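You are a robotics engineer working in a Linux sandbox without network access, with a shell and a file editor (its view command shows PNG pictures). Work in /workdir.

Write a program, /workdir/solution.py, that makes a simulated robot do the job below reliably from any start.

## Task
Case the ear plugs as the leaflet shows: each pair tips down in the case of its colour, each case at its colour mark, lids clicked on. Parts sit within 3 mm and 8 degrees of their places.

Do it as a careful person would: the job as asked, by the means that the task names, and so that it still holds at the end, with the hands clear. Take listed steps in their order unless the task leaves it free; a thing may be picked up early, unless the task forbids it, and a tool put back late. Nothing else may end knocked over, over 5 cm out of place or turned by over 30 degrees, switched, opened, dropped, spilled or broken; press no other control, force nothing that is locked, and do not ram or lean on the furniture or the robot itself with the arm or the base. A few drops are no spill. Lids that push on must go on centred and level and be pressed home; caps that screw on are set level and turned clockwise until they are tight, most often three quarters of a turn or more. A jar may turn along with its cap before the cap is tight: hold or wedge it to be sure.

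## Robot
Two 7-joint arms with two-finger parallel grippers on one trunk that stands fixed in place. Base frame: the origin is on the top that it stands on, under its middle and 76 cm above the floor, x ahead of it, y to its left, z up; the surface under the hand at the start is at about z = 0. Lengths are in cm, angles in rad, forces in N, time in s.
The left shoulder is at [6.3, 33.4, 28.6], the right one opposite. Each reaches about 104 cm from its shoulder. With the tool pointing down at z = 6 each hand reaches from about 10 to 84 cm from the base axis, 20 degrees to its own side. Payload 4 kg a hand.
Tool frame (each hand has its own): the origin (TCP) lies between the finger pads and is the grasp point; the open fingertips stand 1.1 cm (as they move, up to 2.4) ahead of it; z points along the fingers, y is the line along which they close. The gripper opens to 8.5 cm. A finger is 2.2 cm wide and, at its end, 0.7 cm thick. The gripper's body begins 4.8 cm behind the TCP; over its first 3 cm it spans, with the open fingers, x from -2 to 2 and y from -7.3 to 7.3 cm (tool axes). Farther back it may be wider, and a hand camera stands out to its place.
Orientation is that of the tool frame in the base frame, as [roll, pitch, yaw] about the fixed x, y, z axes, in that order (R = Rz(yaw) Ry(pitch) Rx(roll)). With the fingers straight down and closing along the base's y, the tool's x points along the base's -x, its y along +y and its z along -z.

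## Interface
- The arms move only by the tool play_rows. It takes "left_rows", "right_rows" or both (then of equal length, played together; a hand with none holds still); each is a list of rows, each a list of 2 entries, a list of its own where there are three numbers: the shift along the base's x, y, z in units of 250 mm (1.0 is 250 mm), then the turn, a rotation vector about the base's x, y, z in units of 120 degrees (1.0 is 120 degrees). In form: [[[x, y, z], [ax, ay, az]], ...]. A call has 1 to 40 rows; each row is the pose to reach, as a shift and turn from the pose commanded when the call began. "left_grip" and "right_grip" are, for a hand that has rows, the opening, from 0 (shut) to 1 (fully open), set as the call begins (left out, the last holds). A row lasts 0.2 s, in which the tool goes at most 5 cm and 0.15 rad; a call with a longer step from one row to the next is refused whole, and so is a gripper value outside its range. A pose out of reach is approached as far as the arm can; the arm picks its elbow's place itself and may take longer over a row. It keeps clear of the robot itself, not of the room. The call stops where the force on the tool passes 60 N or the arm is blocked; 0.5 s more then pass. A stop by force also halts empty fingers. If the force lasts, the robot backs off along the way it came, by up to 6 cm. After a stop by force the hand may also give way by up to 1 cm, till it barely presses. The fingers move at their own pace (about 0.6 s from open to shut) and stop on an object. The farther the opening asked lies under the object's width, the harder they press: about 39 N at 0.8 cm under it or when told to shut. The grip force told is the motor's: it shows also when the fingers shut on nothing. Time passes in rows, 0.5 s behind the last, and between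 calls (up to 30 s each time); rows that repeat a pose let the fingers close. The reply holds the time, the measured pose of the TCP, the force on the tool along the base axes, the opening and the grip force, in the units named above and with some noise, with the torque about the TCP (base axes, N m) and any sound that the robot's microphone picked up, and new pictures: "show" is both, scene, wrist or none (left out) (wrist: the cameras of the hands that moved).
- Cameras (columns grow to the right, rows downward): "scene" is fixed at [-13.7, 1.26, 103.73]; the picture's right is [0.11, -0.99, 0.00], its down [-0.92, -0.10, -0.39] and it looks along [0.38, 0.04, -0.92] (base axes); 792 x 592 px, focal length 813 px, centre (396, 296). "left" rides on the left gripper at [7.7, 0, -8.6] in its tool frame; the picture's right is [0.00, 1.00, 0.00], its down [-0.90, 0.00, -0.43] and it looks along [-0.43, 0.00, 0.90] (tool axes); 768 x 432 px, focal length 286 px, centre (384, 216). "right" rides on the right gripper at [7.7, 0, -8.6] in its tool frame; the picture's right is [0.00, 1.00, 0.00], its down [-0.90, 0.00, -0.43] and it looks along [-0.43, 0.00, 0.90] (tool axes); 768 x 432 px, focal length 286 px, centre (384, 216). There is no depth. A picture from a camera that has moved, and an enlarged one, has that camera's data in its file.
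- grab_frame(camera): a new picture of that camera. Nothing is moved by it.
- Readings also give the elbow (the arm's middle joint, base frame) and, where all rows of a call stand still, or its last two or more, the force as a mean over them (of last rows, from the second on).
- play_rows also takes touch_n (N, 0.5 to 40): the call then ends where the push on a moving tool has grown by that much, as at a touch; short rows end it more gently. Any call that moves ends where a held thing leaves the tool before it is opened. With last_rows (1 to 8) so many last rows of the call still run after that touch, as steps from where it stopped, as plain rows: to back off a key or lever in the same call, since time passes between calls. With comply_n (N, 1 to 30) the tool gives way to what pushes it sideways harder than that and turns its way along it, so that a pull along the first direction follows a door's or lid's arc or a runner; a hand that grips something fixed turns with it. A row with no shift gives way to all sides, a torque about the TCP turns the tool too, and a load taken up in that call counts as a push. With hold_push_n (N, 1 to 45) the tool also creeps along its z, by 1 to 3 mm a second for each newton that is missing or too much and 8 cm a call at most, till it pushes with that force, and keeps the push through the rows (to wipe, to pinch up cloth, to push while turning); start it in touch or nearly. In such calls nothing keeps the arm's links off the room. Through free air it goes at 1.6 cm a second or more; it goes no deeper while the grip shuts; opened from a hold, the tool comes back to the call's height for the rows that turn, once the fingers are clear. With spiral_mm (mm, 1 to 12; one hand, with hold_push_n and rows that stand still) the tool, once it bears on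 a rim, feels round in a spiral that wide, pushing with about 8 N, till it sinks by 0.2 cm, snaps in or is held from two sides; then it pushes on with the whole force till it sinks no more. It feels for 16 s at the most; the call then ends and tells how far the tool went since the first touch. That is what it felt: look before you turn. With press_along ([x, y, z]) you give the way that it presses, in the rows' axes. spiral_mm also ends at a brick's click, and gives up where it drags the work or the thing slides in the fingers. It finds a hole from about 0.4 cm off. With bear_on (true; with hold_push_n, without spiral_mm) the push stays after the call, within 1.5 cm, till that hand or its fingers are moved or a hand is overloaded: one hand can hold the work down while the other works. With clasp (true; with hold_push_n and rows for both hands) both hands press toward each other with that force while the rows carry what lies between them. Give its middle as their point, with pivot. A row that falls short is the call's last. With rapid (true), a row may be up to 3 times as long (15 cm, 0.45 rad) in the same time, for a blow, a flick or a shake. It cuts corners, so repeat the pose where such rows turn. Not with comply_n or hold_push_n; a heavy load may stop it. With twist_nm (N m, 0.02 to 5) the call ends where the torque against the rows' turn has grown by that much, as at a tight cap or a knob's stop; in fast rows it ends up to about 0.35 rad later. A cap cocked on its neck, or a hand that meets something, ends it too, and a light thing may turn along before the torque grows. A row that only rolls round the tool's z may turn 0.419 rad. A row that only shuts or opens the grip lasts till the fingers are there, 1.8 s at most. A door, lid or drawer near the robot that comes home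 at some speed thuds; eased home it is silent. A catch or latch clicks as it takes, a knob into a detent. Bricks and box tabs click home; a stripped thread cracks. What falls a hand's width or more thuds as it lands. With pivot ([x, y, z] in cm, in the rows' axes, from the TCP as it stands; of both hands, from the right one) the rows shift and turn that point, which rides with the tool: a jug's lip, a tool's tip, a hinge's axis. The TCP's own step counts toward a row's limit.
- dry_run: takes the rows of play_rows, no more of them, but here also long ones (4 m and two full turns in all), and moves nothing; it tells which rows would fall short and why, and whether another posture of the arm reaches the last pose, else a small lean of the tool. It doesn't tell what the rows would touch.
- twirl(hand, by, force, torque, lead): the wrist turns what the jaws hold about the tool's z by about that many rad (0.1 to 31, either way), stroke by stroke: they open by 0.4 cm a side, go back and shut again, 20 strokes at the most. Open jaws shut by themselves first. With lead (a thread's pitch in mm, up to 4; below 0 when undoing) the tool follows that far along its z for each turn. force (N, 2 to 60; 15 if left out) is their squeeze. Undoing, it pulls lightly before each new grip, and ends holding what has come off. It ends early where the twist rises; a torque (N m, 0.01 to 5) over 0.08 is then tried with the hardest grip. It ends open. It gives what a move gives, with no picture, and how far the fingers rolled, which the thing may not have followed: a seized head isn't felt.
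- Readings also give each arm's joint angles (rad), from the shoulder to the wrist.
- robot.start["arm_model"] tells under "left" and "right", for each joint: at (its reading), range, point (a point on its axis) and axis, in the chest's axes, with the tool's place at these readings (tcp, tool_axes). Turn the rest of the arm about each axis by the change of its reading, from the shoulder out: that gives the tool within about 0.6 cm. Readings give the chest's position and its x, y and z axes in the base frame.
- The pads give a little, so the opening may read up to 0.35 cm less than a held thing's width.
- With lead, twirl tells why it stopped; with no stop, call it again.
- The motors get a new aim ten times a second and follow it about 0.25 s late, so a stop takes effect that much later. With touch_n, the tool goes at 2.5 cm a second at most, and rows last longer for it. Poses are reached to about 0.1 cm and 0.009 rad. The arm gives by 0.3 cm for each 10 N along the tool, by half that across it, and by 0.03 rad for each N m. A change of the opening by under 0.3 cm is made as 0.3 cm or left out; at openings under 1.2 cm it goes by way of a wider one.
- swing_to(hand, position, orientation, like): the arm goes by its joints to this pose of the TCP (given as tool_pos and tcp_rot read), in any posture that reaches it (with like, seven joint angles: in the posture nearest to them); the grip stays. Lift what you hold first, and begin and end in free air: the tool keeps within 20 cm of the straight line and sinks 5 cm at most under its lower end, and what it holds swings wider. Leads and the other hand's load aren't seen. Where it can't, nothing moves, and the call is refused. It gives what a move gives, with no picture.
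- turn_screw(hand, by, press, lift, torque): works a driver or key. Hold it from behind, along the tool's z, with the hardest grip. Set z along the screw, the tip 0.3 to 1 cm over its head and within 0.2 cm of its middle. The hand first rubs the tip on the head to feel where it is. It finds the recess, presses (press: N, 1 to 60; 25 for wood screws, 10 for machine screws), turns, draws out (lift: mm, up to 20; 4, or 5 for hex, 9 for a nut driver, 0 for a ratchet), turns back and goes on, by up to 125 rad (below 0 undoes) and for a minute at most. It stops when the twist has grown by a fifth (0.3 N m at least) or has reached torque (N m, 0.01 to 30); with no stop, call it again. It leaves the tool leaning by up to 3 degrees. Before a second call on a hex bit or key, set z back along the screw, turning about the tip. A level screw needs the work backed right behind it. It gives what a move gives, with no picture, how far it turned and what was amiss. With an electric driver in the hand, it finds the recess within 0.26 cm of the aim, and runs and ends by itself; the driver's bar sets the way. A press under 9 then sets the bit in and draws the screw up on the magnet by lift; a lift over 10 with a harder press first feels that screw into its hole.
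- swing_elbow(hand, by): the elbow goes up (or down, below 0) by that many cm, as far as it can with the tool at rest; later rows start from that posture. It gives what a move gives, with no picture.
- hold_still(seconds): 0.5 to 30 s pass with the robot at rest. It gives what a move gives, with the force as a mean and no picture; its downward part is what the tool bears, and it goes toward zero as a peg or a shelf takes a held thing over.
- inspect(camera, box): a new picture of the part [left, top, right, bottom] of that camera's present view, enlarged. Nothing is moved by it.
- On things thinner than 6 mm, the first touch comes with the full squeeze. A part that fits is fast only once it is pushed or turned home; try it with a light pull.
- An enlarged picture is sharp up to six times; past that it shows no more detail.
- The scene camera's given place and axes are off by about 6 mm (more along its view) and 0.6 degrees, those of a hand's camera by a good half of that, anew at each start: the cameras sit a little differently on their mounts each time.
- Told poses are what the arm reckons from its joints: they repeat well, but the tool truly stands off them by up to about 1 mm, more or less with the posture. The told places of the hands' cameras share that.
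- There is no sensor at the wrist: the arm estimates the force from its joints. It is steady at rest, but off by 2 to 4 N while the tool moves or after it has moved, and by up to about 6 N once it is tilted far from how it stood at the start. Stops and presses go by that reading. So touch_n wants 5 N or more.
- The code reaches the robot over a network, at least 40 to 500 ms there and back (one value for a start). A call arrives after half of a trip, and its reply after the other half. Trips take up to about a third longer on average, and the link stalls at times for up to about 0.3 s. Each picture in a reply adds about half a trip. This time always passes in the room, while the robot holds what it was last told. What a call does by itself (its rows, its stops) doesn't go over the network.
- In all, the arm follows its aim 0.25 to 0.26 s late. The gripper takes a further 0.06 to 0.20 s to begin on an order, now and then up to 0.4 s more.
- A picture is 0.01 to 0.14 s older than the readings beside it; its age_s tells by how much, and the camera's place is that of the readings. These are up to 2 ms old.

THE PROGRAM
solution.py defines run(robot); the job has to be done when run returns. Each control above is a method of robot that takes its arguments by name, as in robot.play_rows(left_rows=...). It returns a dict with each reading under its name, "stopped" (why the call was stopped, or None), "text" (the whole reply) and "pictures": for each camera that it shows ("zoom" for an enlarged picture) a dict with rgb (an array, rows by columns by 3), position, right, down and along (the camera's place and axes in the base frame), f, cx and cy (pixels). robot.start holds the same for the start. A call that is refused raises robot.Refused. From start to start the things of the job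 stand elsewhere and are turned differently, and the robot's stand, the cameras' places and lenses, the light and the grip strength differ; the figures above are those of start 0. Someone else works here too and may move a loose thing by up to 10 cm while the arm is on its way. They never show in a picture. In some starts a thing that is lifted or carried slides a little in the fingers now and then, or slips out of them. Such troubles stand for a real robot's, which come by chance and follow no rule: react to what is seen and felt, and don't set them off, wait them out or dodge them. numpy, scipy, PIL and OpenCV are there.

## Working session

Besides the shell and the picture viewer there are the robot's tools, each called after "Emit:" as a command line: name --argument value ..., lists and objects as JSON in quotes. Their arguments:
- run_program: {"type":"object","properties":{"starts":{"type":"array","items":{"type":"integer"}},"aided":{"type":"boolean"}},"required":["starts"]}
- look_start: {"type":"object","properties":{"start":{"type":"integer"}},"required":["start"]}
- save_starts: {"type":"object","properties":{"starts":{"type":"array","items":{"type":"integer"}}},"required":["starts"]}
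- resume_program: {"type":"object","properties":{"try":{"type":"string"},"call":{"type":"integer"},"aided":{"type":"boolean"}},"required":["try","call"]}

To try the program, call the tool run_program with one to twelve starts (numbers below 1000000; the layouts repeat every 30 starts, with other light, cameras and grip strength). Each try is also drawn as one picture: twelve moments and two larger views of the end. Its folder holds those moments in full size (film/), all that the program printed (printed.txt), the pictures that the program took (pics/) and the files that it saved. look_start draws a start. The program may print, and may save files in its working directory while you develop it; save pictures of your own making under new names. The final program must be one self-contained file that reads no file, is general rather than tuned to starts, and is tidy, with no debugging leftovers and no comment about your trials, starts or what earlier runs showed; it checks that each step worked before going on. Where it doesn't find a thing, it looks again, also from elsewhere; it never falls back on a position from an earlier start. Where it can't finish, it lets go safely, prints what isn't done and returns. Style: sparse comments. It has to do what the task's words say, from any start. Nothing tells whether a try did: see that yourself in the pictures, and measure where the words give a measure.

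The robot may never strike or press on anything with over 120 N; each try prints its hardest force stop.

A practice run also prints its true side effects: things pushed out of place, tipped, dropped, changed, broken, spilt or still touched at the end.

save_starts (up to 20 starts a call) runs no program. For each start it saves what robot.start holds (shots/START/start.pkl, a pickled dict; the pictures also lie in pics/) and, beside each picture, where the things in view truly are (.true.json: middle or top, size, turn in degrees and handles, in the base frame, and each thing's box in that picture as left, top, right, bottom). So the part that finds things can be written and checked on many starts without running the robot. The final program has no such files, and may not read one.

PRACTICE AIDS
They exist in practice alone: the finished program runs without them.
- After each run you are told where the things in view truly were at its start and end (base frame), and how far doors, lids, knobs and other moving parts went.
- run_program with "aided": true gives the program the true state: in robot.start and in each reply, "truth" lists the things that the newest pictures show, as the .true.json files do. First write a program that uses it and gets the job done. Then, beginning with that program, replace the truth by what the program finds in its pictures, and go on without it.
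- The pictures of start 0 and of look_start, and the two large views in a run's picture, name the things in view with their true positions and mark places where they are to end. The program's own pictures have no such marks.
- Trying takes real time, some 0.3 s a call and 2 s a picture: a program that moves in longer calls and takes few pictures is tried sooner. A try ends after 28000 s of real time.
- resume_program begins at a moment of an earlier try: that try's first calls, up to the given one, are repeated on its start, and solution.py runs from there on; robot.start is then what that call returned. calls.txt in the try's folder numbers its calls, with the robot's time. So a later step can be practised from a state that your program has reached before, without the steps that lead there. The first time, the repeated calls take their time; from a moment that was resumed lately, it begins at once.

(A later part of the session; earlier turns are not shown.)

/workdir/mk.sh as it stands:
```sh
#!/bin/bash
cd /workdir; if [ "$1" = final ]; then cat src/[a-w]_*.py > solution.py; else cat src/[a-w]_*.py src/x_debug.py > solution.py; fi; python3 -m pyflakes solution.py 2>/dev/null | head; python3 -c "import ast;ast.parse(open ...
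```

```bash
cd /workdir && cat src/a_geom.py src/b_parts.py src/c_vision.py
```

```text
"""Cases the ear plugs: cases into the stand, pairs of plugs into the cases, lids clicked on.

Lengths are in cm, angles in rad. Poses are 4 x 4 matrices in the base frame.
"""
import contextlib
import copy
import itertools
from dataclasses import dataclass
from functools import partial

import cv2
import numpy as np
from scipy.spatial.transform import Rotation

X, Y, Z = np.eye(3)
DOWN = np.diag([-1.0, 1.0, -1.0])
rad = np.radians


class Failed(Exception):
    """A step didn't work; it may be tried again."""


class Missing(Failed):
    """A part can't be found anywhere."""


# ---------------------------------------------------------------- geometry

def turn(vector):
    return cv2.Rodrigues(np.asarray(vector, float))[0]


def rotvec(R):
    return Rotation.from_matrix(R).as_rotvec()


def pose(p=(0, 0, 0), R=np.eye(3)):
    T = np.eye(4)
    T[:3, :3], T[:3, 3] = R, p
    return T


def shifted(T, by):
    return pose(T[:3, 3] + by, T[:3, :3])


def inv(T):
    return pose(-T[:3, :3].T @ T[:3, 3], T[:3, :3].T)


def apply(T, points):
    return np.asarray(points) @ T[:3, :3].T + T[:3, 3]


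def norm(v):
    return np.linalg.norm(v, axis=-1)


def unit(v):
    return v / (norm(v)[..., None] + 1e-12)


def swing(a, b):
    """Rotation vector of the least turn that takes direction a to direction b."""
    axis = np.cross(a, b)
    if norm(axis) < 1e-9:
        return np.zeros(3) if a @ b > 0 else np.pi * unit(np.cross(a, (0.6, 0.8, 0.01)))
    return unit(axis) * np.arctan2(norm(axis), a @ b)


def angle(a, b):
    return np.arctan2(norm(np.cross(a, b)), a @ b)


def heading_of(T):
    return np.arctan2(T[1, 0], T[0, 0])


def tool_axes(heading, lean=0.0, side=0.0):
    """Heading 0 has the camera toward the robot; a positive lean raises the camera's side."""
    return turn(Z * heading) @ DOWN @ turn(Y * lean) @ turn(X * side)



# ---------------------------------------------------------------- shapes

COLOURS = ("red", "teal", "purple", "white")
BOARD_TOP, STAND_TOP = 0.9, 3.1
PLACES = (9.3, 3.1, -3.1, -9.3)
MARK_X, POCKET_X, POCKET_DEPTH = -1.48, 1.2, 0.7
HOLE_X, PLUG_SEAT, LID_SEAT = 1.15, 0.5, 1.8
CUBE = np.array(list(itertools.product((-1.0, 1.0), repeat=3)))


def box(x, y, z):
    """A box, as the matrix that takes the cube from -1 to 1 there."""
    spans = np.array([x, y, z], float)
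    return pose(spans.mean(1), np.diag((spans[:, 1] - spans[:, 0]) / 2))


def bar(a, b, half_x, half_y):
    """A box from a to b, both in the y-z plane."""
    a, b = np.array(a), np.array(b)
    return pose((a + b) / 2, np.c_[X * half_x, np.cross(unit(b - a), X) * half_y, (b - a) / 2])


def drum(radius, z):
    """Boxes that together make an eight-sided column."""
    return [pose(R=turn(Z * a)) @ box((-radius, radius), (-0.41 * radius, 0.41 * radius), z) for a in rad((0, 45, 90, 135))]


def ring(half_x, half_y, radius, z, at=(0, 0)):
    points = []
    for k, (sx, sy) in enumerate(((1, 1), (-1, 1), (-1, -1), (1, -1))):
        a = (k + np.linspace(0, 1, 6)) * np.pi / 2
        points.append(np.c_[at[0] + sx * (half_x - radius) + radius * np.cos(a),
                            at[1] + sy * (half_y - radius) + radius * np.sin(a), np.full(6, z)])
    return np.vstack(points)


def circle(radius, z, at=(0, 0)):
    a = np.linspace(0, 2 * np.pi, 20, endpoint=False)
    return np.c_[at[0] + radius * np.cos(a), at[1] + radius * np.sin(a), np.full(20, z)]


def lathe(*profile):
    return np.vstack([circle(r, z) for z, r in profile])


@dataclass
class Shape:
    """Convex pieces make the silhouette; rims are flat outlines that face up. The origin is at the foot."""
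    pieces: list
    rims: list
    boxes: list
    middle: float


CASE = Shape([np.vstack([ring(2.7, 1.6, 0.55, 0.05), ring(2.7, 1.6, 0.55, 1.75)]),
              np.vstack([ring(2.5, 1.4, 0.45, 1.8), ring(2.5, 1.4, 0.45, 2.15), ring(2.35, 1.3, 0.35, 2.3)])],
             [(circle(0.78, 2.3, (x, 0)), "dark") for x in (-HOLE_X, HOLE_X)],
             [box((-2.7, 2.7), (-1.6, 1.6), (0, 1.8)), box((-2.5, 2.5), (-1.4, 1.4), (1.8, 2.3))], 1.15)
CASE_TOP = Shape([np.vstack([ring(2.7, 1.6, 0.55, z) for z in (0.6, 1.75)]), CASE.pieces[1]], CASE.rims, [], 1.15)
LID = Shape([np.vstack([ring(2.7, 1.6, 0.55, 0), ring(2.7, 1.6, 0.55, 2.1), ring(2.5, 1.4, 0.35, 2.3)])],
            [], [box((-2.7, 2.7), (-1.6, 1.6), (0, 2.3))], 1.15)
PLUG = Shape([lathe((0, 0.18), (0.45, 0.375), (0.93, 0.515), (1.47, 0.62)),
              lathe((1.47, 0.3), (2.95, 0.3), (3.0, 0.25))], [],
             [box((-0.55, 0.55), (-0.55, 0.55), (0.2, 1.55)), box((-0.3, 0.3), (-0.3, 0.3), (0, 3))], 1.5)
HOLE = Shape([], [(circle(0.78, 2.3 - PLUG_SEAT), "dark")], [], 2.3 - PLUG_SEAT)
STEM = Shape([lathe((1.75, 0.3), (2.95, 0.3), (3.0, 0.25))], [], [], 2.5)
STAND = Shape([np.vstack([ring(4.16, 13.01, 0.6, 0), ring(4.2, 13.1, 0.6, -2.2)])],
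              [(ring(0.45, 2.5, 0.2, 0, (MARK_X, y)), "any") for y in PLACES],
              [box((-4.2, 4.2), (-13.1, 13.1), (-2.2, 0))], 0.0)
BOARD = Shape([], [(ring(12, 35, 0.01, 0), "any")],
              [box((-12, 12), (-35, 35), (-2, 0))] +
              [box((x - 1.25, x + 1.25), (-33.4, -17.2), (0, 1.9)) for x in (-6.2, 0.2)], 0.0)
LEAFLET = Shape([], [], [pose(R=turn(Y * rad(20))) @ box((0, 3), (-21, 21), (0, 28.5))], 0.0)
MAST = box((-12, 8.5), (-5, 5), (0, 99))
BEYOND = np.array([box((21, 60), (-60, 60), (-1, 6)), box((-9, 60), (43, 60), (-1, 4)),
                   box((12, 60), (-60, -39), (-1, 4)), box((-9, 60), (-80, -54), (-1, 42))])
SHAPES = {"case": CASE, "plug": PLUG, "lid": LID}


@dataclass(eq=False)
class Thing:
    kind: str
    colour: str
    pose: np.ndarray
    score: float = 0.0

    @property
    def shape(self):
        return SHAPES[self.kind]

    @property
    def centre(self):
        return apply(self.pose, Z * self.shape.middle)

    @property
    def tilt(self):
        return angle(self.pose[:3, 2], Z)

    @property
    def boxes(self):
        return self.pose @ np.array(self.shape.boxes)

    @property
    def name(self):
        return f"{self.colour} {self.kind}"


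FULL_OPENING = 8.5


def fingertip(opening):
    """How far the fingertips stand ahead of the TCP."""
    return np.sqrt(5.75 ** 2 - (opening / 2 - 0.55) ** 2) - 3.36


def fingers(opening):
    """Boxes of the two fingers in the tool frame; the pads come first."""
    w, tip = opening / 2, fingertip(opening)
    one = [box((-1.1, 1.1), (w, w + 0.7), (tip - 3.8, tip)),
           box((-0.75, 0.75), (w + 0.7, w + 1.3), (tip - 3.8, tip - 1.15)),
           box((-1.9, 1.9), (w + 0.1, w + 1.25), (tip - 5.1, tip - 3.9)),
           bar((0, w + 0.7, tip - 4.5), (0, 1.3, -7.7), 1.9, 0.6),
           bar((0, w + 1.0, tip - 4.3), (0, w + 2.4, tip - 6.3), 1.35, 0.6),
           bar((0, w + 2.4, tip - 6.1), (0, 3.6 + 0.7 * w, -8.0), 1.35, 0.65)]
    return np.array([mirror @ part for part in one for mirror in (np.eye(4), np.diag([1.0, -1, 1, 1]))])


HAND = np.array([box((-3.8, 3.8), (-4.3, 4.3), (-14, -7)), *drum(4.2, (-33, -14)),
                 pose((7.7, 0, -8.6), turn(Y * rad(-25.5))) @ box((-1.7, 1.7), (-2.3, 2.3), (-3, 0.3))])


# ---------------------------------------------------------------- pictures

def cue(rgb, name):
    """Grows by about 1 from the surroundings to a thing of that colour."""
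    r, g, b = np.moveaxis(rgb, -1, 0)
    total = r + g + b + 30
    if name == "red":
        return np.minimum(np.minimum(r - g, r - b), r - 2 * g + b) / total / 0.3
    if name == "teal":
        return (np.minimum(g, b) - r) / total / 0.22
    if name == "purple":
        return np.minimum(b - g, 2 * (r - g)) / total / 0.18
    if name == "wood":
        return np.clip((r - b) / total / 0.14, 0, 1) - np.clip(cue(rgb, "red"), 0, 1)
    if name == "dark":
        return -np.log(total) / 0.5
    return np.log(np.minimum(np.minimum(r, g), b) + 10) / (0.7 if name == "white" else 0.2)


def camera_pose(picture):
    return pose(picture["position"], turn(rotvec(np.c_[picture["right"], picture["down"], picture["along"]])))


class View:
    """A hand camera's picture, with a mask of what the fingers hide."""

    def __init__(self, picture, arm):
        self.arm, self.tool = arm, arm.pose
        self.rgb = cv2.GaussianBlur(np.asarray(picture["rgb"], np.float32), (0, 0), 0.7)
        self.told = camera_pose(picture)
        self.f, self.centre = picture["f"], np.array([picture["cx"], picture["cy"]]) - 0.5
        self.hidden = np.zeros(self.rgb.shape[:2], np.uint8)
        self.hide(self.tool @ np.concatenate([fingers(arm.opening), HAND[:1]]), 0.0 if arm.calibrated else 0.5)

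    @property
    def camera(self):
        return self.told @ self.arm.mount

    def project(self, points):
        q = apply(inv(self.camera), points)
        return q[..., :2] / np.maximum(q[..., 2:], 0.5) * self.f + self.centre

    def scale(self, point):
        return self.f / max(apply(inv(self.camera), point)[2], 0.5)

    def hide(self, boxes, margin):
        for B in boxes:
            corners = self.project(apply(B, CUBE * (1 + margin / norm(B[:3, :3].T))))
            cv2.fillConvexPoly(self.hidden, cv2.convexHull(np.clip(corners, -2e4, 2e4).astype(np.int32)), 1)

    def without(self, boxes, margin=0.1):
        view = copy.copy(self)
        view.hidden = self.hidden.copy()
        view.hide(boxes, margin)
        return view

    def shows(self, point):
        eye = self.camera[:3, 3]
        return self.sample(self.project([[point]]))[1].all() and angle(point - eye, -Z) < rad(58)

    def sample(self, uv):
        """Colours at a grid of picture points, and where they count."""
        uv = np.clip(uv, -9, 9000).astype(np.float32)
        hidden = cv2.remap(self.hidden, uv, None, cv2.INTER_NEAREST, borderValue=1)
        return cv2.remap(self.rgb, uv, None, cv2.INTER_LINEAR, borderMode=cv2.BORDER_REPLICATE), hidden == 0


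def along_loop(points, uv, spacing):
    """Evenly spaced points of a closed outline, their pixels and their outward normals."""
    edges = np.roll(uv, -1, 0) - uv
    ends = np.r_[0, np.cumsum(norm(edges))]
    s = np.arange(spacing / 2, max(ends[-1], spacing), max(spacing, ends[-1] / 400))
    k = np.minimum(np.searchsorted(ends, s), len(uv)) - 1
    t = ((s - ends[k]) / (ends[k + 1] - ends[k] + 1e-9))[:, None]
    outward = np.sign(np.sum(uv[:, 0] * edges[:, 1] - uv[:, 1] * edges[:, 0]))
    return points[k] + t * (np.roll(points, -1, 0)[k] - points[k]), unit(edges[k, ::-1]) * (outward, -outward)


def outlines(shape, T, view, colour):
    """What the view should show of the shape: points, normals in the picture and cue of each outline."""
    spacing = max(2.5, 0.12 * view.scale(T[:3, 3]))
    hulls, found = [], []
    for piece in shape.pieces:
        points = apply(T, piece)
        uv = view.project(points)
        k = cv2.convexHull(uv.astype(np.float32), returnPoints=False)[:, 0]
        hulls.append((points[k], uv[k]))
    for own in hulls:
        points, normals = along_loop(*own, spacing)
        for other in hulls:
            if other is not own:
                corners, inward = along_loop(other[1], other[1], spacing)
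                outside = ((view.project(points)[:, None] - corners) * inward).sum(2).max(1) > 0.3
                points, normals = points[outside], normals[outside]
        found.append((points, normals, colour))
    if unit(view.camera[:3, 3] - T[:3, 3]) @ T[:3, 2] > 0.25:
        for rim, name in shape.rims:
            points = apply(T, rim)
            found.append((*along_loop(points, view.project(points), spacing), name))
    return [outline for outline in found if len(outline[0])]


def find_edges(shape, T, view, colour, reach):
    """Searches across the outlines, reach cm to each side.

    Gives for each point in sight: the point, the slope of its pixel offset with its place, the edge's offset in
    pixels and the edge's strength from 0 to 1; also the share of the points that is in sight.
    """
    scale = view.scale(T[:3, 3])
    step = max(reach * scale, 1.5) / 8
    span = int(np.ceil(max(1.0, 0.025 * scale) / step))
    across = step * np.arange(-9 - span, 10 + span)
    camera, rows, total = view.camera, [np.zeros((0, 8))], 1
    for points, normals, name in outlines(shape, T, view, colour):
        grid = view.project(points)[:, None] + across[:, None] * normals[:, None]
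        aside = normals[:, None, ::-1] * (1, -1) * max(0.8, 0.04 * scale)
        samples = [view.sample(grid + k * aside) for k in (-1, 0, 1)]
        rgb, seen = np.mean([s[0] for s in samples], 0), samples[1][1]
        if name == "any":
            rise = norm(rgb[:, :-2 * span] - rgb[:, 2 * span:]) / (rgb[:, span:-span].mean(2) + 20) / 0.2
        else:
            level = cue(rgb, name)
            rise = (level[:, :-2 * span] - level[:, 2 * span:]) / 0.5
        rise *= seen[:, :-2 * span] & seen[:, 2 * span:]
        peak = (rise[:, 1:-1] >= rise[:, :-2]) & (rise[:, 1:-1] >= rise[:, 2:])
        k = np.argmax(peak * np.tanh(rise[:, 1:-1]) * (1 - 0.6 * np.linspace(-1, 1, 17) ** 2), 1)
        i = np.arange(len(k))
        a, b, c = rise[i, k], rise[i, k + 1], rise[i, k + 2]
        offset = step * (k - 8 + np.clip(0.5 * (a - c) / np.minimum(a - 2 * b + c, -1e-6), -0.5, 0.5))
        q = apply(inv(camera), points)
        slope = np.c_[normals, -(normals * q[:, :2]).sum(1) / q[:, 2]] * (view.f / q[:, 2:]) @ camera[:3, :3].T
        in_sight = seen[:, 9:10 + 2 * span].all(1) & (q[:, 2] > 1)
        rows.append(np.c_[points, slope, offset, np.clip(b, 0, 1) * peak[i, k]][in_sight])
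        total += len(points)
    rows = np.vstack(rows)
    return rows[:, :3], rows[:, 3:6], rows[:, 6], rows[:, 7], len(rows) / total


def robust_step(J, offsets, weights, tolerance, stiffness, pull):
    step = np.zeros(J.shape[1])
    for _ in range(4):
        w = weights / (1 + ((offsets - J @ step) / tolerance) ** 2) / tolerance ** 2
        step = np.linalg.solve(J.T @ (J * w[:, None]) + stiffness, J.T @ (w * offsets) + stiffness @ pull)
    return step


def nudged(T, step, about):
    R = turn(step[3:])
    return pose(about + step[:3] + R @ (T[:3, 3] - about), R @ T[:3, :3])


FREE = (3, 3, 3, 1, 1, 1)
FLAT = (3, 3, 1e-3, 1e-4, 1e-4, 1)


def fit(shape, start, views, colour, reaches=(0.6, 0.4, 0.25, 0.15, 0.1), play=FREE, axes=np.eye(3)):
    """Moves the shape onto its edges in the views. Gives its pose and a score from 0 to 1.

    Play tells how far it may well lie from the start, along and about the given axes.
    """
    T, frame = start, np.kron(np.eye(2), axes)
    stiffness = frame @ np.diag(1 / np.square(play)) @ frame.T
    for reach in reaches if views else ():
        centre = apply(T, Z * shape.middle)
        found = [find_edges(shape, T, view, colour, reach) for view in views]
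        points, slopes, offsets, strengths = (np.concatenate(part) for part in list(zip(*found))[:4])
        pull = np.r_[apply(start, Z * shape.middle) - centre, rotvec(start[:3, :3] @ T[:3, :3].T)]
        J = np.c_[slopes, np.cross(points - centre, slopes)]
        tolerance = np.maximum(0.5, 0.35 * reach * norm(slopes))
        T = nudged(T, robust_step(J, offsets, 0.2 * strengths, tolerance, stiffness, pull), centre)
    return T, agreement(shape, T, views, colour)


def agreement(shape, T, views, colour):
    hits = sights = 0.0
    for view in views:
        _, slopes, offsets, strengths, share = find_edges(shape, T, view, colour, 0.12)
        if len(offsets):
            hits += share * np.mean(strengths / (1 + (offsets / np.maximum(1.0, 0.06 * norm(slopes))) ** 4))
            sights += share
    return hits / max(sights, 0.3)
```

```bash
cd /workdir && cat src/d_find.py src/e_arm.py
```

```text
# ---------------------------------------------------------------- finding things

CELL = 0.15


class Chart:
    """A top view of part of the bench; rows go along x, columns along y."""

    def __init__(self, x, y):
        self.xy = np.stack(np.meshgrid(np.arange(*x, CELL), np.arange(*y, CELL), indexing="ij"), -1)

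    def layer(self, view, z):
        """The view laid on a level plane, and where it shows that plane steeply enough."""
        rgb, seen = view.sample(view.project(np.dstack([self.xy, np.full(self.xy.shape[:2], z)])))
        eye = view.camera[:3, 3]
        return rgb, seen & (norm(self.xy - eye[:2]) < 1.5 * (eye[2] - z))

    def inner(self, margin):
        return np.minimum(self.xy - self.xy[0, 0], self.xy[-1, -1] - self.xy).min(2) > margin

    def covered(self, boxes, margin):
        area = np.zeros(self.xy.shape[:2], np.uint8)
        for B in boxes:
            corners = apply(B, CUBE * (1 + margin / norm(B[:3, :3].T)))[:, :2]
            cv2.fillConvexPoly(area, cv2.convexHull(np.int32((corners - self.xy[0, 0])[:, ::-1] / CELL + 0.5)), 1)
        return area > 0

    def scan(self, image, pattern, radius, yaws):
        """The best match of a pattern at each place, and its turn. A pattern is a list of (weight, area)."""
        r = CELL * np.arange(-int(radius / CELL), int(radius / CELL) + 1)
        x, y = np.meshgrid(r, r, indexing="ij")
        scores = []
        for a in yaws:
            areas = pattern(x * np.cos(a) + y * np.sin(a), y * np.cos(a) - x * np.sin(a))
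            kernel = sum(weight * area / area.sum() for weight, area in areas)
            scores.append(cv2.filter2D(np.float32(image), -1, np.float32(kernel), borderType=cv2.BORDER_CONSTANT))
        return np.max(scores, 0), np.asarray(yaws)[np.argmax(scores, 0)]

    def best(self, scores, yaws, z):
        at = np.unravel_index(np.argmax(scores), scores.shape)
        return pose((*self.xy[at], z), turn(Z * yaws[at])), scores[at]


def rim_distance(u, v, half_u, half_v):
    return np.maximum(abs(u) - half_u, abs(v) - half_v)


def stand_pattern(u, v):
    rim = rim_distance(u, v, 4.2, 13.1)
    mark = np.min([rim_distance(u - MARK_X, v - y, 0.45, 2.5) for y in PLACES], 0)
    return [(1, (rim < 0) & (mark > 0) & ((rim > -0.7) | (mark < 0.4))), (-0.5, mark < 0),
            (-0.5, (rim > 0) & (rim < 1))]


def spot_stand(views, chart, yaws):
    """The stand's rough pose in each view, close to the place that the views agree on; also a score."""
    scans = [chart.scan((np.clip(cue(rgb, "wood"), 0, 1) - 0.5) * seen, stand_pattern, 15, yaws)
             for rgb, seen in (chart.layer(view, STAND_TOP) for view in views)]
    agreed, score = chart.best(sum(cv2.dilate(scores, np.ones((7, 7))) for scores, _ in scans), scans[0][1], STAND_TOP)
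    near = norm(chart.xy - agreed[:2, 3]) < 2
    starts = [chart.best(np.where(near, scores, -1), turns, STAND_TOP)[0] for scores, turns in scans]
    return [fit(STAND, T, [view], "any", (0.5, 0.3, 0.2), FLAT)[0] for T, view in zip(starts, views)], score / len(views)


def calibrate(arm, stand, views):
    """Finds the stand's pose and, the first time, how the hand's camera sits on its mount."""
    mount, give = arm.mount, 1e-3 if arm.calibrated else 1
    stiffness = np.diag(1 / np.square(np.r_[FLAT, np.repeat([0.5, 0.02], 3) * give]))
    chart = Chart(stand[0, 3] + np.array([-11, 11]), stand[1, 3] + np.array([-22, 22]))
    spotted = spot_stand(views, chart, [heading_of(stand)])[0]
    stand = spotted[0]
    for k, reach in enumerate((0.4, 0.4, 0.3, 0.2, 0.15, 0.1, 0.1)):
        parts = []
        for view, near in zip(views, [stand] * len(views) if k else spotted):
            points, slopes, offsets, strengths, _ = find_edges(STAND, near, view, "any", reach)
            offsets += (slopes * (points - apply(stand @ inv(near), points))).sum(1)
            R, eye = view.camera[:3, :3], view.camera[:3, 3]
            parts.append(np.c_[slopes, np.cross(points - stand[:3, 3], slopes), -slopes @ R,
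                               -np.cross(points - eye, slopes) @ R, offsets, strengths])
        parts = np.vstack(parts)
        back = inv(arm.mount) @ mount
        pull = np.r_[np.zeros(6), back[:3, 3], rotvec(back[:3, :3])]
        tolerance = 5 * reach if k else 8
        step = robust_step(parts[:, :12], parts[:, 12], parts[:, 13], tolerance, stiffness, pull)
        stand = nudged(stand, step[:6], stand[:3, 3])
        arm.mount = arm.mount @ pose(step[6:9], turn(step[9:]))
    return stand, agreement(STAND, stand, views, "any")


def standing_out(chart, view, z, colour):
    """How much each place of the plane at z has the colour; NaN where it isn't seen."""
    rgb, seen = chart.layer(view, z)
    level = cue(rgb, colour)
    if colour in ("white", "clear") and seen.any():
        steps = 30 if colour == "white" else 8
        coarse = np.where(seen, level, np.median(level[seen]))[::3, ::3]
        ground = cv2.medianBlur(np.uint8(np.clip(coarse * steps, 0, 255)), 25)
        level = level - cv2.resize(ground / np.float32(steps), level.shape[::-1])
    return np.where(seen, level, np.nan)


def hull(chart, views, z, colour):
    """The colour that nearly all views agree on at height z."""
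    layers = np.sort([standing_out(chart, view, z, colour) for view in views], 0)
    count = np.isfinite(layers).sum(0)
    return np.where(count > 1, np.take_along_axis(layers, (np.maximum(count - 1, 0) // 3)[None], 0)[0], 0)


def box_pattern(u, v):
    rim = rim_distance(u, v, 2.7, 1.6)
    return [(1, (rim < 0) & (rim > -0.8)), (-1, (rim > 0.3) & (rim < 1.1))]


def plug_pattern(u, v):
    r = np.hypot(u, v)
    return [(1, r < 0.4), (-1.4, (r > 1.0) & (r < 1.4))]


def leaflet_pattern(u, v):
    strip = (u > 0) & (u < 1)
    return [(1, strip & (abs(v) < 21)), (-0.7, (u < 0) & (u > -1) & (abs(v) < 21)),
            (-0.3, strip & (abs(v) > 21) & (abs(v) < 23))]


def find_leaflet(stand, views):
    """The middle of the leaflet's foot, or None."""
    chart = Chart(stand[0, 3] + np.array([9, 26]), (-50, 55))
    light = np.clip(hull(chart, views, 0.3, "white"), 0, 0.6)
    T, score = chart.best(*chart.scan(light, leaflet_pattern, 24, rad(np.arange(-9, 10, 1.5))), 0)
    return T if score > 0.2 else None


def resting_poses(kind, centre, yaw, tumbled):
    """The ways a thing with its middle about there may stand or lie."""
    if kind == "plug":
        turns = [np.eye(3)] + [turn(Z * a) @ turn(Y * rad(80)) for a in rad(np.arange(0, 360, 40))]
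        if tumbled:
            turns += [turn(Z * a) @ turn(Y * tilt) for tilt in rad((45, 145)) for a in rad(np.arange(0, 360, 90))]
    else:
        sides = [np.zeros(3)] + ([X * np.pi / 2, -X * np.pi / 2] if tumbled else [])
        turns = [turn(Z * (yaw + a)) @ turn(side) for side in sides for a in (0, 0.5, -0.5, np.pi / 2)]
        if tumbled:
            turns += [turn(Z * a) @ turn(Y * np.pi / 2) for a in rad(np.arange(0, 360, 45))]
    return [pose(centre - R[:, 2] * SHAPES[kind].middle, R) for R in turns]


def tidied(thing):
    """A plug's turn about its own axis can't be seen; it is chosen so that a lying plug's y is level."""
    if thing.kind == "plug":
        axis = thing.pose[:3, 2]
        twist = np.arctan2(axis[1], axis[0]) if thing.tilt > rad(45) else 0
        thing.pose = pose(thing.pose[:3, 3], turn(swing(Z, axis)) @ turn(Z * twist))
    return thing


def settled(thing, views):
    """Refits a thing as resting in the usual way, and keeps that if it fits about as well."""
    floors = np.array([0, BOARD_TOP, STAND_TOP, STAND_TOP - POCKET_DEPTH + 2.3])
    lying = thing.kind == "plug" and rad(65) < thing.tilt < rad(100)
    if lying:
        rise = min(floors + 0.6 - thing.centre[2], key=abs)
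        step = np.r_[0, 0, rise, unit(np.cross(Z, thing.pose[:3, 2])) * (rad(80) - thing.tilt)]
        play = (3, 3, 1e-3, 5e-3, 5e-3, 1)
    elif thing.tilt < rad(12 if thing.kind == "lid" else 7):
        step, play = np.r_[0, 0, 0, swing(thing.pose[:3, 2], Z)], (3, 3, 3, 1e-4, 1e-4, 1)
    else:
        return tidied(thing)
    refit = partial(fit, thing.shape, views=views, colour=thing.colour, reaches=(0.3, 0.15, 0.1, 0.07))
    T, score = refit(nudged(thing.pose, step, thing.centre), play=play)
    if score > thing.score - (0.2 if thing.kind == "lid" else 0.08):
        for depth in [] if lying else floors - T[2, 3]:
            if 0 < depth < 0.35:
                T = refit(shifted(T, Z * depth), play=FLAT)[0]
        thing.pose, thing.score = T, max(score, thing.score)
    return tidied(thing)


def recognise(kind, colour, centre, yaw, views, tumbled=False):
    """The thing that fits the views best near a place."""
    best = Thing(kind, colour, pose(centre))
    reaches = (0.6, 0.4, 0.25, 0.15, 0.1) if kind == "plug" else (0.9, 0.6, 0.4, 0.25, 0.15, 0.1)
    for start in resting_poses(kind, centre, yaw, tumbled):
        found = Thing(kind, colour, *fit(SHAPES[kind], start, views, colour, reaches))
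        if kind != "plug" and found.tilt > rad(45):
            found.score -= 0.2
        if found.score > best.score and norm(found.centre - centre) < 2.2:
            best = found
        if best.score > 0.85:
            break
    return settled(best, views)


def search(kind, colour, count, chart, views, floors, tumbled):
    """Up to count things of one kind and colour, the best first. Floors are pairs of a height and an area."""
    pattern, radius, yaws = (plug_pattern, 1.5, [0]) if kind == "plug" else (box_pattern, 5, rad(np.arange(0, 180, 12)))
    levels = {"case": (1.7,), "plug": (0.6, 1.4, 2.2), "lid": (2.2,)}[kind]
    heights, allowed = zip(*[(floor + z, area) for floor, area in floors for z in levels])
    scans = []
    for z in heights:
        level = hull(chart, views, z, colour)
        level = np.clip(np.minimum(level, 4.2 - level) if kind == "lid" else level, 0, 1)
        scans.append(chart.scan(level, pattern, radius, yaws))
    scores, turns = np.moveaxis(np.array(scans), 1, 0)
    scores *= allowed & chart.inner(2)
    found = []
    for _ in range(count + 16):
        k, i, j = np.unravel_index(np.argmax(scores), scores.shape)
        if scores[k, i, j] < 0.25 or sum(thing.score > 0.7 for thing in found) >= count:
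            break
        centre = np.r_[chart.xy[i, j], heights[k]]
        thing = recognise(kind, colour, centre, turns[k, i, j], [v for v in views if v.shows(centre)], tumbled)
        scores[:, norm(chart.xy - centre[:2]) < 0.65 * radius] = 0
        if thing.score > 0.45 and all(norm(thing.centre - other.centre) > 0.6 * radius for other in found):
            found.append(thing)
            scores[:, chart.covered(thing.boxes, 0.3)] = 0
    return sorted(found, key=lambda thing: -thing.score)[:count]


def turned_over(T):
    """The pose of a case or lid that has the same outline the other way up."""
    return T @ pose(Z * 2 * CASE.middle, turn(X * np.pi))


def hole_contrast(T, views):
    """How much darker a case's holes show than the face round them; 1 if they are out of sight."""
    contrasts = []
    for view, x in itertools.product(views, (-HOLE_X, HOLE_X)):
        rgb, seen = view.sample(view.project([apply(T, circle(radius, 2.3, (x, 0))) for radius in (0.3, 1.0)]))
        if seen.mean() > 0.8:
            hole, face = np.median(rgb.sum(2), 1)
            contrasts.append(1 - hole / face)
    return max(contrasts, default=1)


def measure(thing, views):
    """The thing as close views show it. They tell its height poorly, so one that stood upright keeps it if it can."""
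    refit = partial(fit, thing.shape, thing.pose, views, thing.colour, (0.6, 0.4, 0.25, 0.15, 0.1, 0.07))
    best = settled(Thing(thing.kind, thing.colour, *refit()), views)
    if thing.tilt < rad(1):
        level = Thing(thing.kind, thing.colour, *refit(FLAT))
        best = level if level.score > max(0.75, best.score - 0.08) else best
    if best.score < (0.7 if best.tilt < rad(7) else 0.8):
        other = recognise(thing.kind, thing.colour, thing.centre, heading_of(thing.pose), views, True)
        best = max(best, other, key=lambda found: found.score)
    if thing.kind == "case" and abs(best.pose[2, 2]) > 0.9:
        upright = best.pose if best.pose[2, 2] > 0 else turned_over(best.pose)
        best.pose = upright if hole_contrast(upright, views) > 0.04 else turned_over(upright)
    elif thing.kind == "lid" and best.pose[:3, 2] @ thing.pose[:3, 2] < -0.5:
        best.pose = turned_over(best.pose)
    return best


def measure_held(thing, T, view):
    """The pose of a thing between the fingers, where it may have slid down or turned on the pads."""
    closing = view.tool[:3, 1]
    up = unit(Z - closing * closing[2])
    axes = np.c_[np.cross(closing, up), closing, up]
    centre = apply(T, Z * thing.shape.middle)
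    reaches = (0.4, 0.25, 0.15, 0.1, 0.07)
    best, slid = (fit(thing.shape, shifted(T, -up * slide), [view], thing.colour, reaches,
                      (0.003, 0.05, 0.5, 1e-4, 1e-3, 1e-4), axes) for slide in (0, 0.5))
    best = slid if slid[1] > max(0.4, best[1] + 0.05) else best
    if best[1] < 0.7 and thing.kind != "plug":
        for a in (0, 0.25, -0.25, 0.6, -0.6):
            start = nudged(best[0] if a == 0 else T, np.r_[0, 0, 0, closing * a], centre + up * 0.5)
            found = fit(thing.shape, start, [view], thing.colour, (0.6, *reaches), (0.3, 0.05, 0.5, 1e-4, 0.2, 1e-4), axes)
            best = found if found[1] > best[1] + 0.12 else best
    return best[0]


# ---------------------------------------------------------------- arms

WRIST = 31.3


class Arm:
    def __init__(self, robot, name):
        self.robot, self.name = robot, name
        self.side = 1 if name == "left" else -1
        self.shoulder = np.add(robot.start["arm_model"][name]["point"][1], robot.start["chest position"])
        self.mount, self.fence = np.eye(4), -np.inf
        self.calibrated = self.parked = self.clicked = False
        self.read(robot.start)
        self.aim = self.pose
        self.lens = robot.start["pictures"][name]
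        self.camera = inv(self.pose) @ camera_pose(self.lens)

    def read(self, reply):
        self.reply = reply
        R = Rotation.from_euler("xyz", reply[self.name + "_tcp_rot"]).as_matrix()
        self.pose = pose(reply[self.name + "_tool_pos"], R)
        self.opening = reply[self.name + "_grip_width"]
        self.roll = reply[self.name + "_joint angles"][6]
        self.clicked |= any(sound in str(reply.get("heard")) for sound in ("snap", "click"))

    def look(self, at=None, height=7.0):
        """A new view; given a point, it is enlarged to about that many cm round it."""
        if at is None:
            reply = self.robot.grab_frame(camera=self.name)
        else:
            q = apply(inv(self.pose @ self.camera @ self.mount), at)
            size = np.array(self.lens["rgb"].shape[1::-1])
            half = size * np.clip(height * self.lens["f"] / q[2] / size[1], 1 / 5, 1) / 2
            middle = np.clip(q[:2] / q[2] * self.lens["f"] + size / 2, half, size - half)
            reply = self.robot.inspect(camera=self.name, box=[int(v) for v in (*(middle - half), *(middle + half))])
        return View(next(iter(reply["pictures"].values())), self)

    def bearing(self, p):
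        return np.arctan2(p[1] - self.shoulder[1], p[0] - self.shoulder[0])

    def split(self, T, roll=0.0):
        """Position, heading and lean of a pose. The heading is wound as the last joint allows."""
        lean = swing(-Z, T[:3, 2])
        heading = heading_of(turn(-lean) @ T[:3, :3] @ DOWN)
        middle = self.bearing(T[:3, 3] - WRIST * T[:3, 2]) - np.pi - self.side * roll
        heading += 2 * np.pi * np.round((middle - heading) / (2 * np.pi))
        return np.r_[T[:3, 3], heading, lean]

    def strain(self, T):
        """0 well inside the arm's reach, 1 and more at its limits. The wrist keeps to the left of the fence."""
        wrist = T[:3, 3] - WRIST * T[:3, 2]
        stretch = norm(wrist - self.shoulder)
        roll = abs(self.split(T)[3] + np.pi - self.bearing(wrist))
        return max(0, (stretch - 67) / 5.5, (31 - stretch) / 5.5, (roll - rad(145)) / rad(22),
                   1 + (self.fence - wrist[1]) / 5)

    def path(self, poses, step=4.0, turn_step=0.12):
        """Poses, a row apart, from the present aim through the given ones."""
        rows, a = [], self.split(self.aim, self.roll)
        for T in poses:
            d = self.split(T) - a
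            if norm(d[:3]) < 12 and abs(abs(d[3]) - 2 * np.pi) < 0.3:
                d[3] -= np.sign(d[3]) * 2 * np.pi
            n = int(np.ceil(max(norm(d[:3]) / step, (abs(d[3]) + norm(d[4:])) / turn_step, 1)))
            for k in range(1, n + 1):
                q = a + d * k / n
                rows.append(pose(q[:3], turn(q[4:]) @ tool_axes(q[3])))
            a = a + d
        return rows

    def rows(self, poses):
        rows, last = [], np.zeros(3)
        for T in poses:
            v = rotvec(T[:3, :3] @ self.aim[:3, :3].T)
            last = min(v, v - 2 * np.pi * unit(v), key=lambda w: norm(w - last))
            rows.append([((T[:3, 3] - self.aim[:3, 3]) / 25).tolist(), (last / rad(120)).tolist()])
        return {self.name + "_rows": rows}

    def reaches(self, *poses):
        try:
            return "fall short" not in self.robot.dry_run(**self.rows(self.path(poses, 30, 1.0)[:40]))["text"]
        except self.robot.Refused:
            return False

    def play(self, poses, opening=None, **options):
        """Plays one call; false if it was stopped or fell short."""
        if opening is not None:
            options[self.name + "_grip"] = float(np.clip(opening / FULL_OPENING, 0, 1))
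        try:
            self.read(self.robot.play_rows(**self.rows(poses), **options))
        except self.robot.Refused as refusal:
            raise Failed(f"a move was refused: {refusal}")
        arrived = not self.reply["stopped"] and "short by" not in self.reply["text"]
        if "row's line" in self.reply["text"]:
            way = unit(poses[-1][:3, 3] - self.aim[:3, 3])
            self.aim = shifted(poses[-1], way * (way @ (self.pose - poses[-1])[:3, 3]))
        else:
            self.aim = poses[-1] if arrived and "hold_push_n" not in options else self.pose
        return arrived

    def attempt(self, *poses, step=4.0, opening=None, **options):
        rows = self.path(poses, step)
        rows += rows[-1:]
        while rows:
            turns = [norm(rotvec(T[:3, :3] @ self.aim[:3, :3].T)) for T in rows[:40]]
            n = next((k for k, a in enumerate(turns) if a > 2.9), len(turns))
            if not self.play(rows[:n], opening, **options):
                return False
            rows, opening = rows[n:], None
        return True

    def move(self, *poses, **options):
        """Moves in free air. The aim is kept from drifting off the pose that the arm tells."""
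        if not self.attempt(*poses, **options):
            raise Failed(f"the {self.name} arm didn't get there: {self.reply['stopped'] or 'out of reach'}")
        off = (self.pose - self.aim)[:3, 3]
        self.aim = shifted(self.aim, off * (1 if norm(off) > 0.3 else 0.25))

    def grip(self, opening):
        self.play([self.aim], opening)

    def feel_in(self, force):
        """Feels round for the opening that the held thing bears on, and pushes it in."""
        self.play([self.aim] * 3, hold_push_n=force, spiral_mm=3, press_along=[0, 0, -1])

    def press(self, force):
        self.attempt(shifted(self.aim, -Z * force / 13), step=0.2, touch_n=force)
        self.attempt(shifted(self.aim, Z * (self.pose - self.aim)[2, 3]))

    def arc(self, start, end):
        return [pose(np.r_[self.shoulder[:2], 51] + turn(Z * a) @ X * 31, tool_axes(a - 0.75 * np.pi))
                for a in np.linspace(start, end, 6)]

    def park(self):
        """Swings the hand high up and out to its own side, out of the other arm's way."""
        if not self.parked:
            self.move(shifted(self.aim, Z * max(0, 30 - self.aim[2, 3])),
                      *self.arc(self.bearing(self.aim[:3, 3]), self.side * np.pi / 2))
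            self.parked = True

    def unpark(self, toward):
        if self.parked:
            self.parked = False
            self.move(*self.arc(self.side * np.pi / 2, self.bearing(toward)))
```

```bash
cd /workdir && cat src/f_plan.py
```

```text
# ---------------------------------------------------------------- grasps and clearance

FAR = 2.5
HOVER = 3.5
WIDTH_OF_STEM = 0.55


def grown(boxes, margin):
    boxes = np.array(boxes).reshape(-1, 4, 4)
    boxes[:, :3, :3] *= 1 + margin / np.linalg.norm(boxes[:, :3, :3], axis=1, keepdims=True)
    return boxes


def gaps(A, B):
    """For each box of B, how far at least it is from all boxes of A, up to FAR. Below 0 they overlap."""
    A = np.reshape(A, (-1, 4, 4))
    apart = A[:, None, :3, 3] - B[:, :3, 3]
    i, j = np.nonzero((abs(apart) - abs(A[:, None, :3, :3]).sum(3) - abs(B[:, :3, :3]).sum(2)).max(2) < FAR)
    edges = np.concatenate([A[i, :3, :3], B[j, :3, :3]], 2)
    sides = unit(edges.transpose(0, 2, 1))
    axes = np.concatenate([sides, np.cross(sides[:, :3, None], sides[:, None, 3:]).reshape(-1, 9, 3)], 1)
    along = abs(axes @ apart[i, j, :, None])[..., 0] - abs(axes @ edges).sum(2)
    least = np.full(len(B), FAR)
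    np.minimum.at(least, j, ((along - 1e-4) / (norm(axes) + 1e-9)).max(1))
    return least


def gripper(opening):
    return np.concatenate([fingers(opening), HAND])


def lowest(boxes):
    return np.min(boxes[:, 2, 3] - abs(boxes[:, 2, :3]).sum(1))


def backed_off(T, by):
    """The pose drawn back upward, square to the line along which the fingers close."""
    return shifted(T, by * unit(Z - T[:3, 1] * T[2, 1]))


def resting_at(spot, shape, T):
    """The pose shifted so that the shape's middle is over the spot and its lowest point just off it."""
    foot = apply(T, np.vstack(shape.pieces))[:, 2].min()
    return shifted(T, spot - np.r_[apply(T, Z * shape.middle)[:2], foot - 0.05])


def crowding(T, width, opening, obstacles):
    """How tight it is for the hand to come down to a pose and shut there; infinite if it would touch."""
    swept = [backed_off(T, by) @ gripper(opening) for by in (0, 1.5, HOVER, 7)]
    swept += [T @ fingers(w) for w in (width, (width + opening) / 2)]
    room = gaps(np.concatenate(swept), obstacles)
    return np.sum(np.maximum(0, 1 - room / 0.8) ** 2) if room.min() > 0 else np.inf


@dataclass
class Grasp:
    """The tool's pose in a thing's frame, once the shutting fingers have turned the thing by twist.

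    Only some grasps let the thing be put in its place.
    """
    pose: np.ndarray
    twist: np.ndarray
    width: float
    cost: float
    seats: bool


def grasps(thing):
    up = thing.pose[2, :3]
    found = []

    def add(tip, closing, approach, width, cost, seats, twist=0.0):
        tilt = angle(-approach, up)
        if tilt < rad(62) and abs(closing @ up) < 0.6:
            T = pose(tip - approach * fingertip(width), np.c_[np.cross(closing, approach), closing, approach])
            turned = nudged(np.eye(4), np.r_[0, 0, 0, up * twist], Z * thing.shape.middle)
            found.append(Grasp(T, turned, width, cost + 2 * abs(twist) + (tilt / rad(50)) ** 2, seats))

    leans = rad(np.arange(-60, 61, 10))
    standing = thing.tilt < rad(45)
    if thing.kind == "plug":
        sides, twists, asides = [(Y, 1.2), (-Y, 1.2)], rad((0, 20, -20, 35, -35)), (0, 0.4, -0.4, 0.8, -0.8)
        turns = np.arange(0, 360, 15) if standing else (90, 270, 80, 100, 260, 280)
        shifts = (0, 0.35, -0.35) if standing else (0, 0.25, -0.25, 0.5, -0.5, 0.75, -0.75)
        for a, lean, aside, higher in itertools.product(rad(turns), leans[1:-1], shifts, (0, 0.25)):
            closing = turn(Z * a) @ X
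            approach = turn(closing * lean) @ -Z
            tip = Z * (max(1.9, 1.7 + 0.56 * np.tan(abs(lean))) + higher) + aside * np.cross(closing, approach)
            cost = (lean / rad(45)) ** 2 + abs(aside) + 4 * higher + 2 * abs(closing @ up)
            add(tip, closing, approach, WIDTH_OF_STEM, cost, True)
    else:
        sides, twists, asides = [(Y, 3.2), (-Y, 3.2), (X, 5.4), (-X, 5.4)], (0,), (0,)
        sides += [] if standing else [(Z, 2.3), (-Z, 2.3)]
        for (closing, width), lean, aside, higher in itertools.product(sides if standing else [], leans[2:-2],
                                                                       (0, 1, -1), (0, 0.35)):
            height = (0.9 if thing.kind == "case" else 0.55) + higher + 1.1 * np.sin(abs(lean))
            tip = Z * height + np.cross(closing, Z) * aside * (1.0 if width < 4 else 0.4)
            cost = (lean / rad(35)) ** 2 + 0.8 * abs(aside) + 6 * higher
            add(tip, closing, turn(closing * lean) @ -Z, width, cost, width < 4)
    for (closing, width), lean, aside, twist, depth in itertools.product([] if standing else sides, leans, asides,
                                                                         twists, (0.25, 0.05)):
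        approach = turn(closing * lean) @ unit(closing * (closing @ up) - up)
        tip = Z * thing.shape.middle + depth * approach + aside * np.cross(closing, approach)
        add(tip, closing, approach, width, abs(aside) + 2 * (depth < 0.1) + 6 * abs(closing[2]), False, twist)
    if thing.kind == "plug" and abs(up[2]) < 0.3:
        for a, lean, aside in itertools.product(rad(np.arange(0, 360, 15)), leans[3:-3], np.linspace(-0.8, 0.8, 7)):
            closing, skew = turn(up * a) @ unit(Z - up * up[2]), abs(np.sin(a))
            approach = turn(closing * lean) @ -up
            if abs(aside) + 1.5 * skew < 1.05:
                tip = Z * PLUG.middle - 0.42 * up + aside * np.cross(closing, approach)
                add(tip, closing, approach, 2.9, 1.5 + abs(aside) + 5 * skew, False)
    return sorted(found, key=lambda grasp: grasp.cost)


@dataclass
class Plan:
    cost: float
    arm: Arm
    thing: Thing
    grasp: Grasp
    opening: float
    goal: np.ndarray

    @property
    def pick(self):
        return self.thing.pose @ self.grasp.twist @ self.grasp.pose


def plans(thing, goals, obstacles, arms, reluctance):
    """Ways to move a thing to one of the (pose, cost) pairs that goals gives for a grasp."""
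    found = []
    for grasp in grasps(thing):
        if len({id(plan.grasp) for plan in found}) > 8 and grasp.cost + 0.6 > min(plan.cost for plan in found):
            break
        pick, options = thing.pose @ grasp.twist @ grasp.pose, goals(grasp)
        able = [arm for arm in arms if options and max(arm.strain(pick), arm.strain(backed_off(pick, 7))) < 1]
        if not able:
            continue
        tight, opening = min((crowding(pick, grasp.width, grasp.width + slack, obstacles) + extra, grasp.width + slack)
                             for slack, extra in ((1.5, 0), (0.8, 0.6)))
        for goal, extra in options if tight < np.inf else []:
            place = goal @ grasp.pose
            cost = grasp.cost + tight + extra + crowding(place, grasp.width, grasp.width + 1, obstacles)
            for arm in able if cost < np.inf else []:
                strains = np.array([arm.strain(pick), arm.strain(place), arm.strain(shifted(place, Z * HOVER))])
                travel = abs(arm.split(pick)[3] - arm.split(place)[3]) / 15
                if strains.max() < 1:
                    found.append(Plan(cost + reluctance(arm, pick) + strains @ strains + travel,
                                      arm, thing, grasp, opening, goal))
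    return found
```

```bash
cd /workdir && rm -rf runs/*/pics && sed -i 's/hole_contrast(upright, views) > 0.04/hole_contrast(upright, views) > 0.1/' src/d_find.py && sed -i "s/^FAULTS=.*/FAULTS={'plug':0.0,'case':0.15,'lid':0.6}/" src/x_debug.py && ./mk.sh
```

```text
1662 solution.py
```

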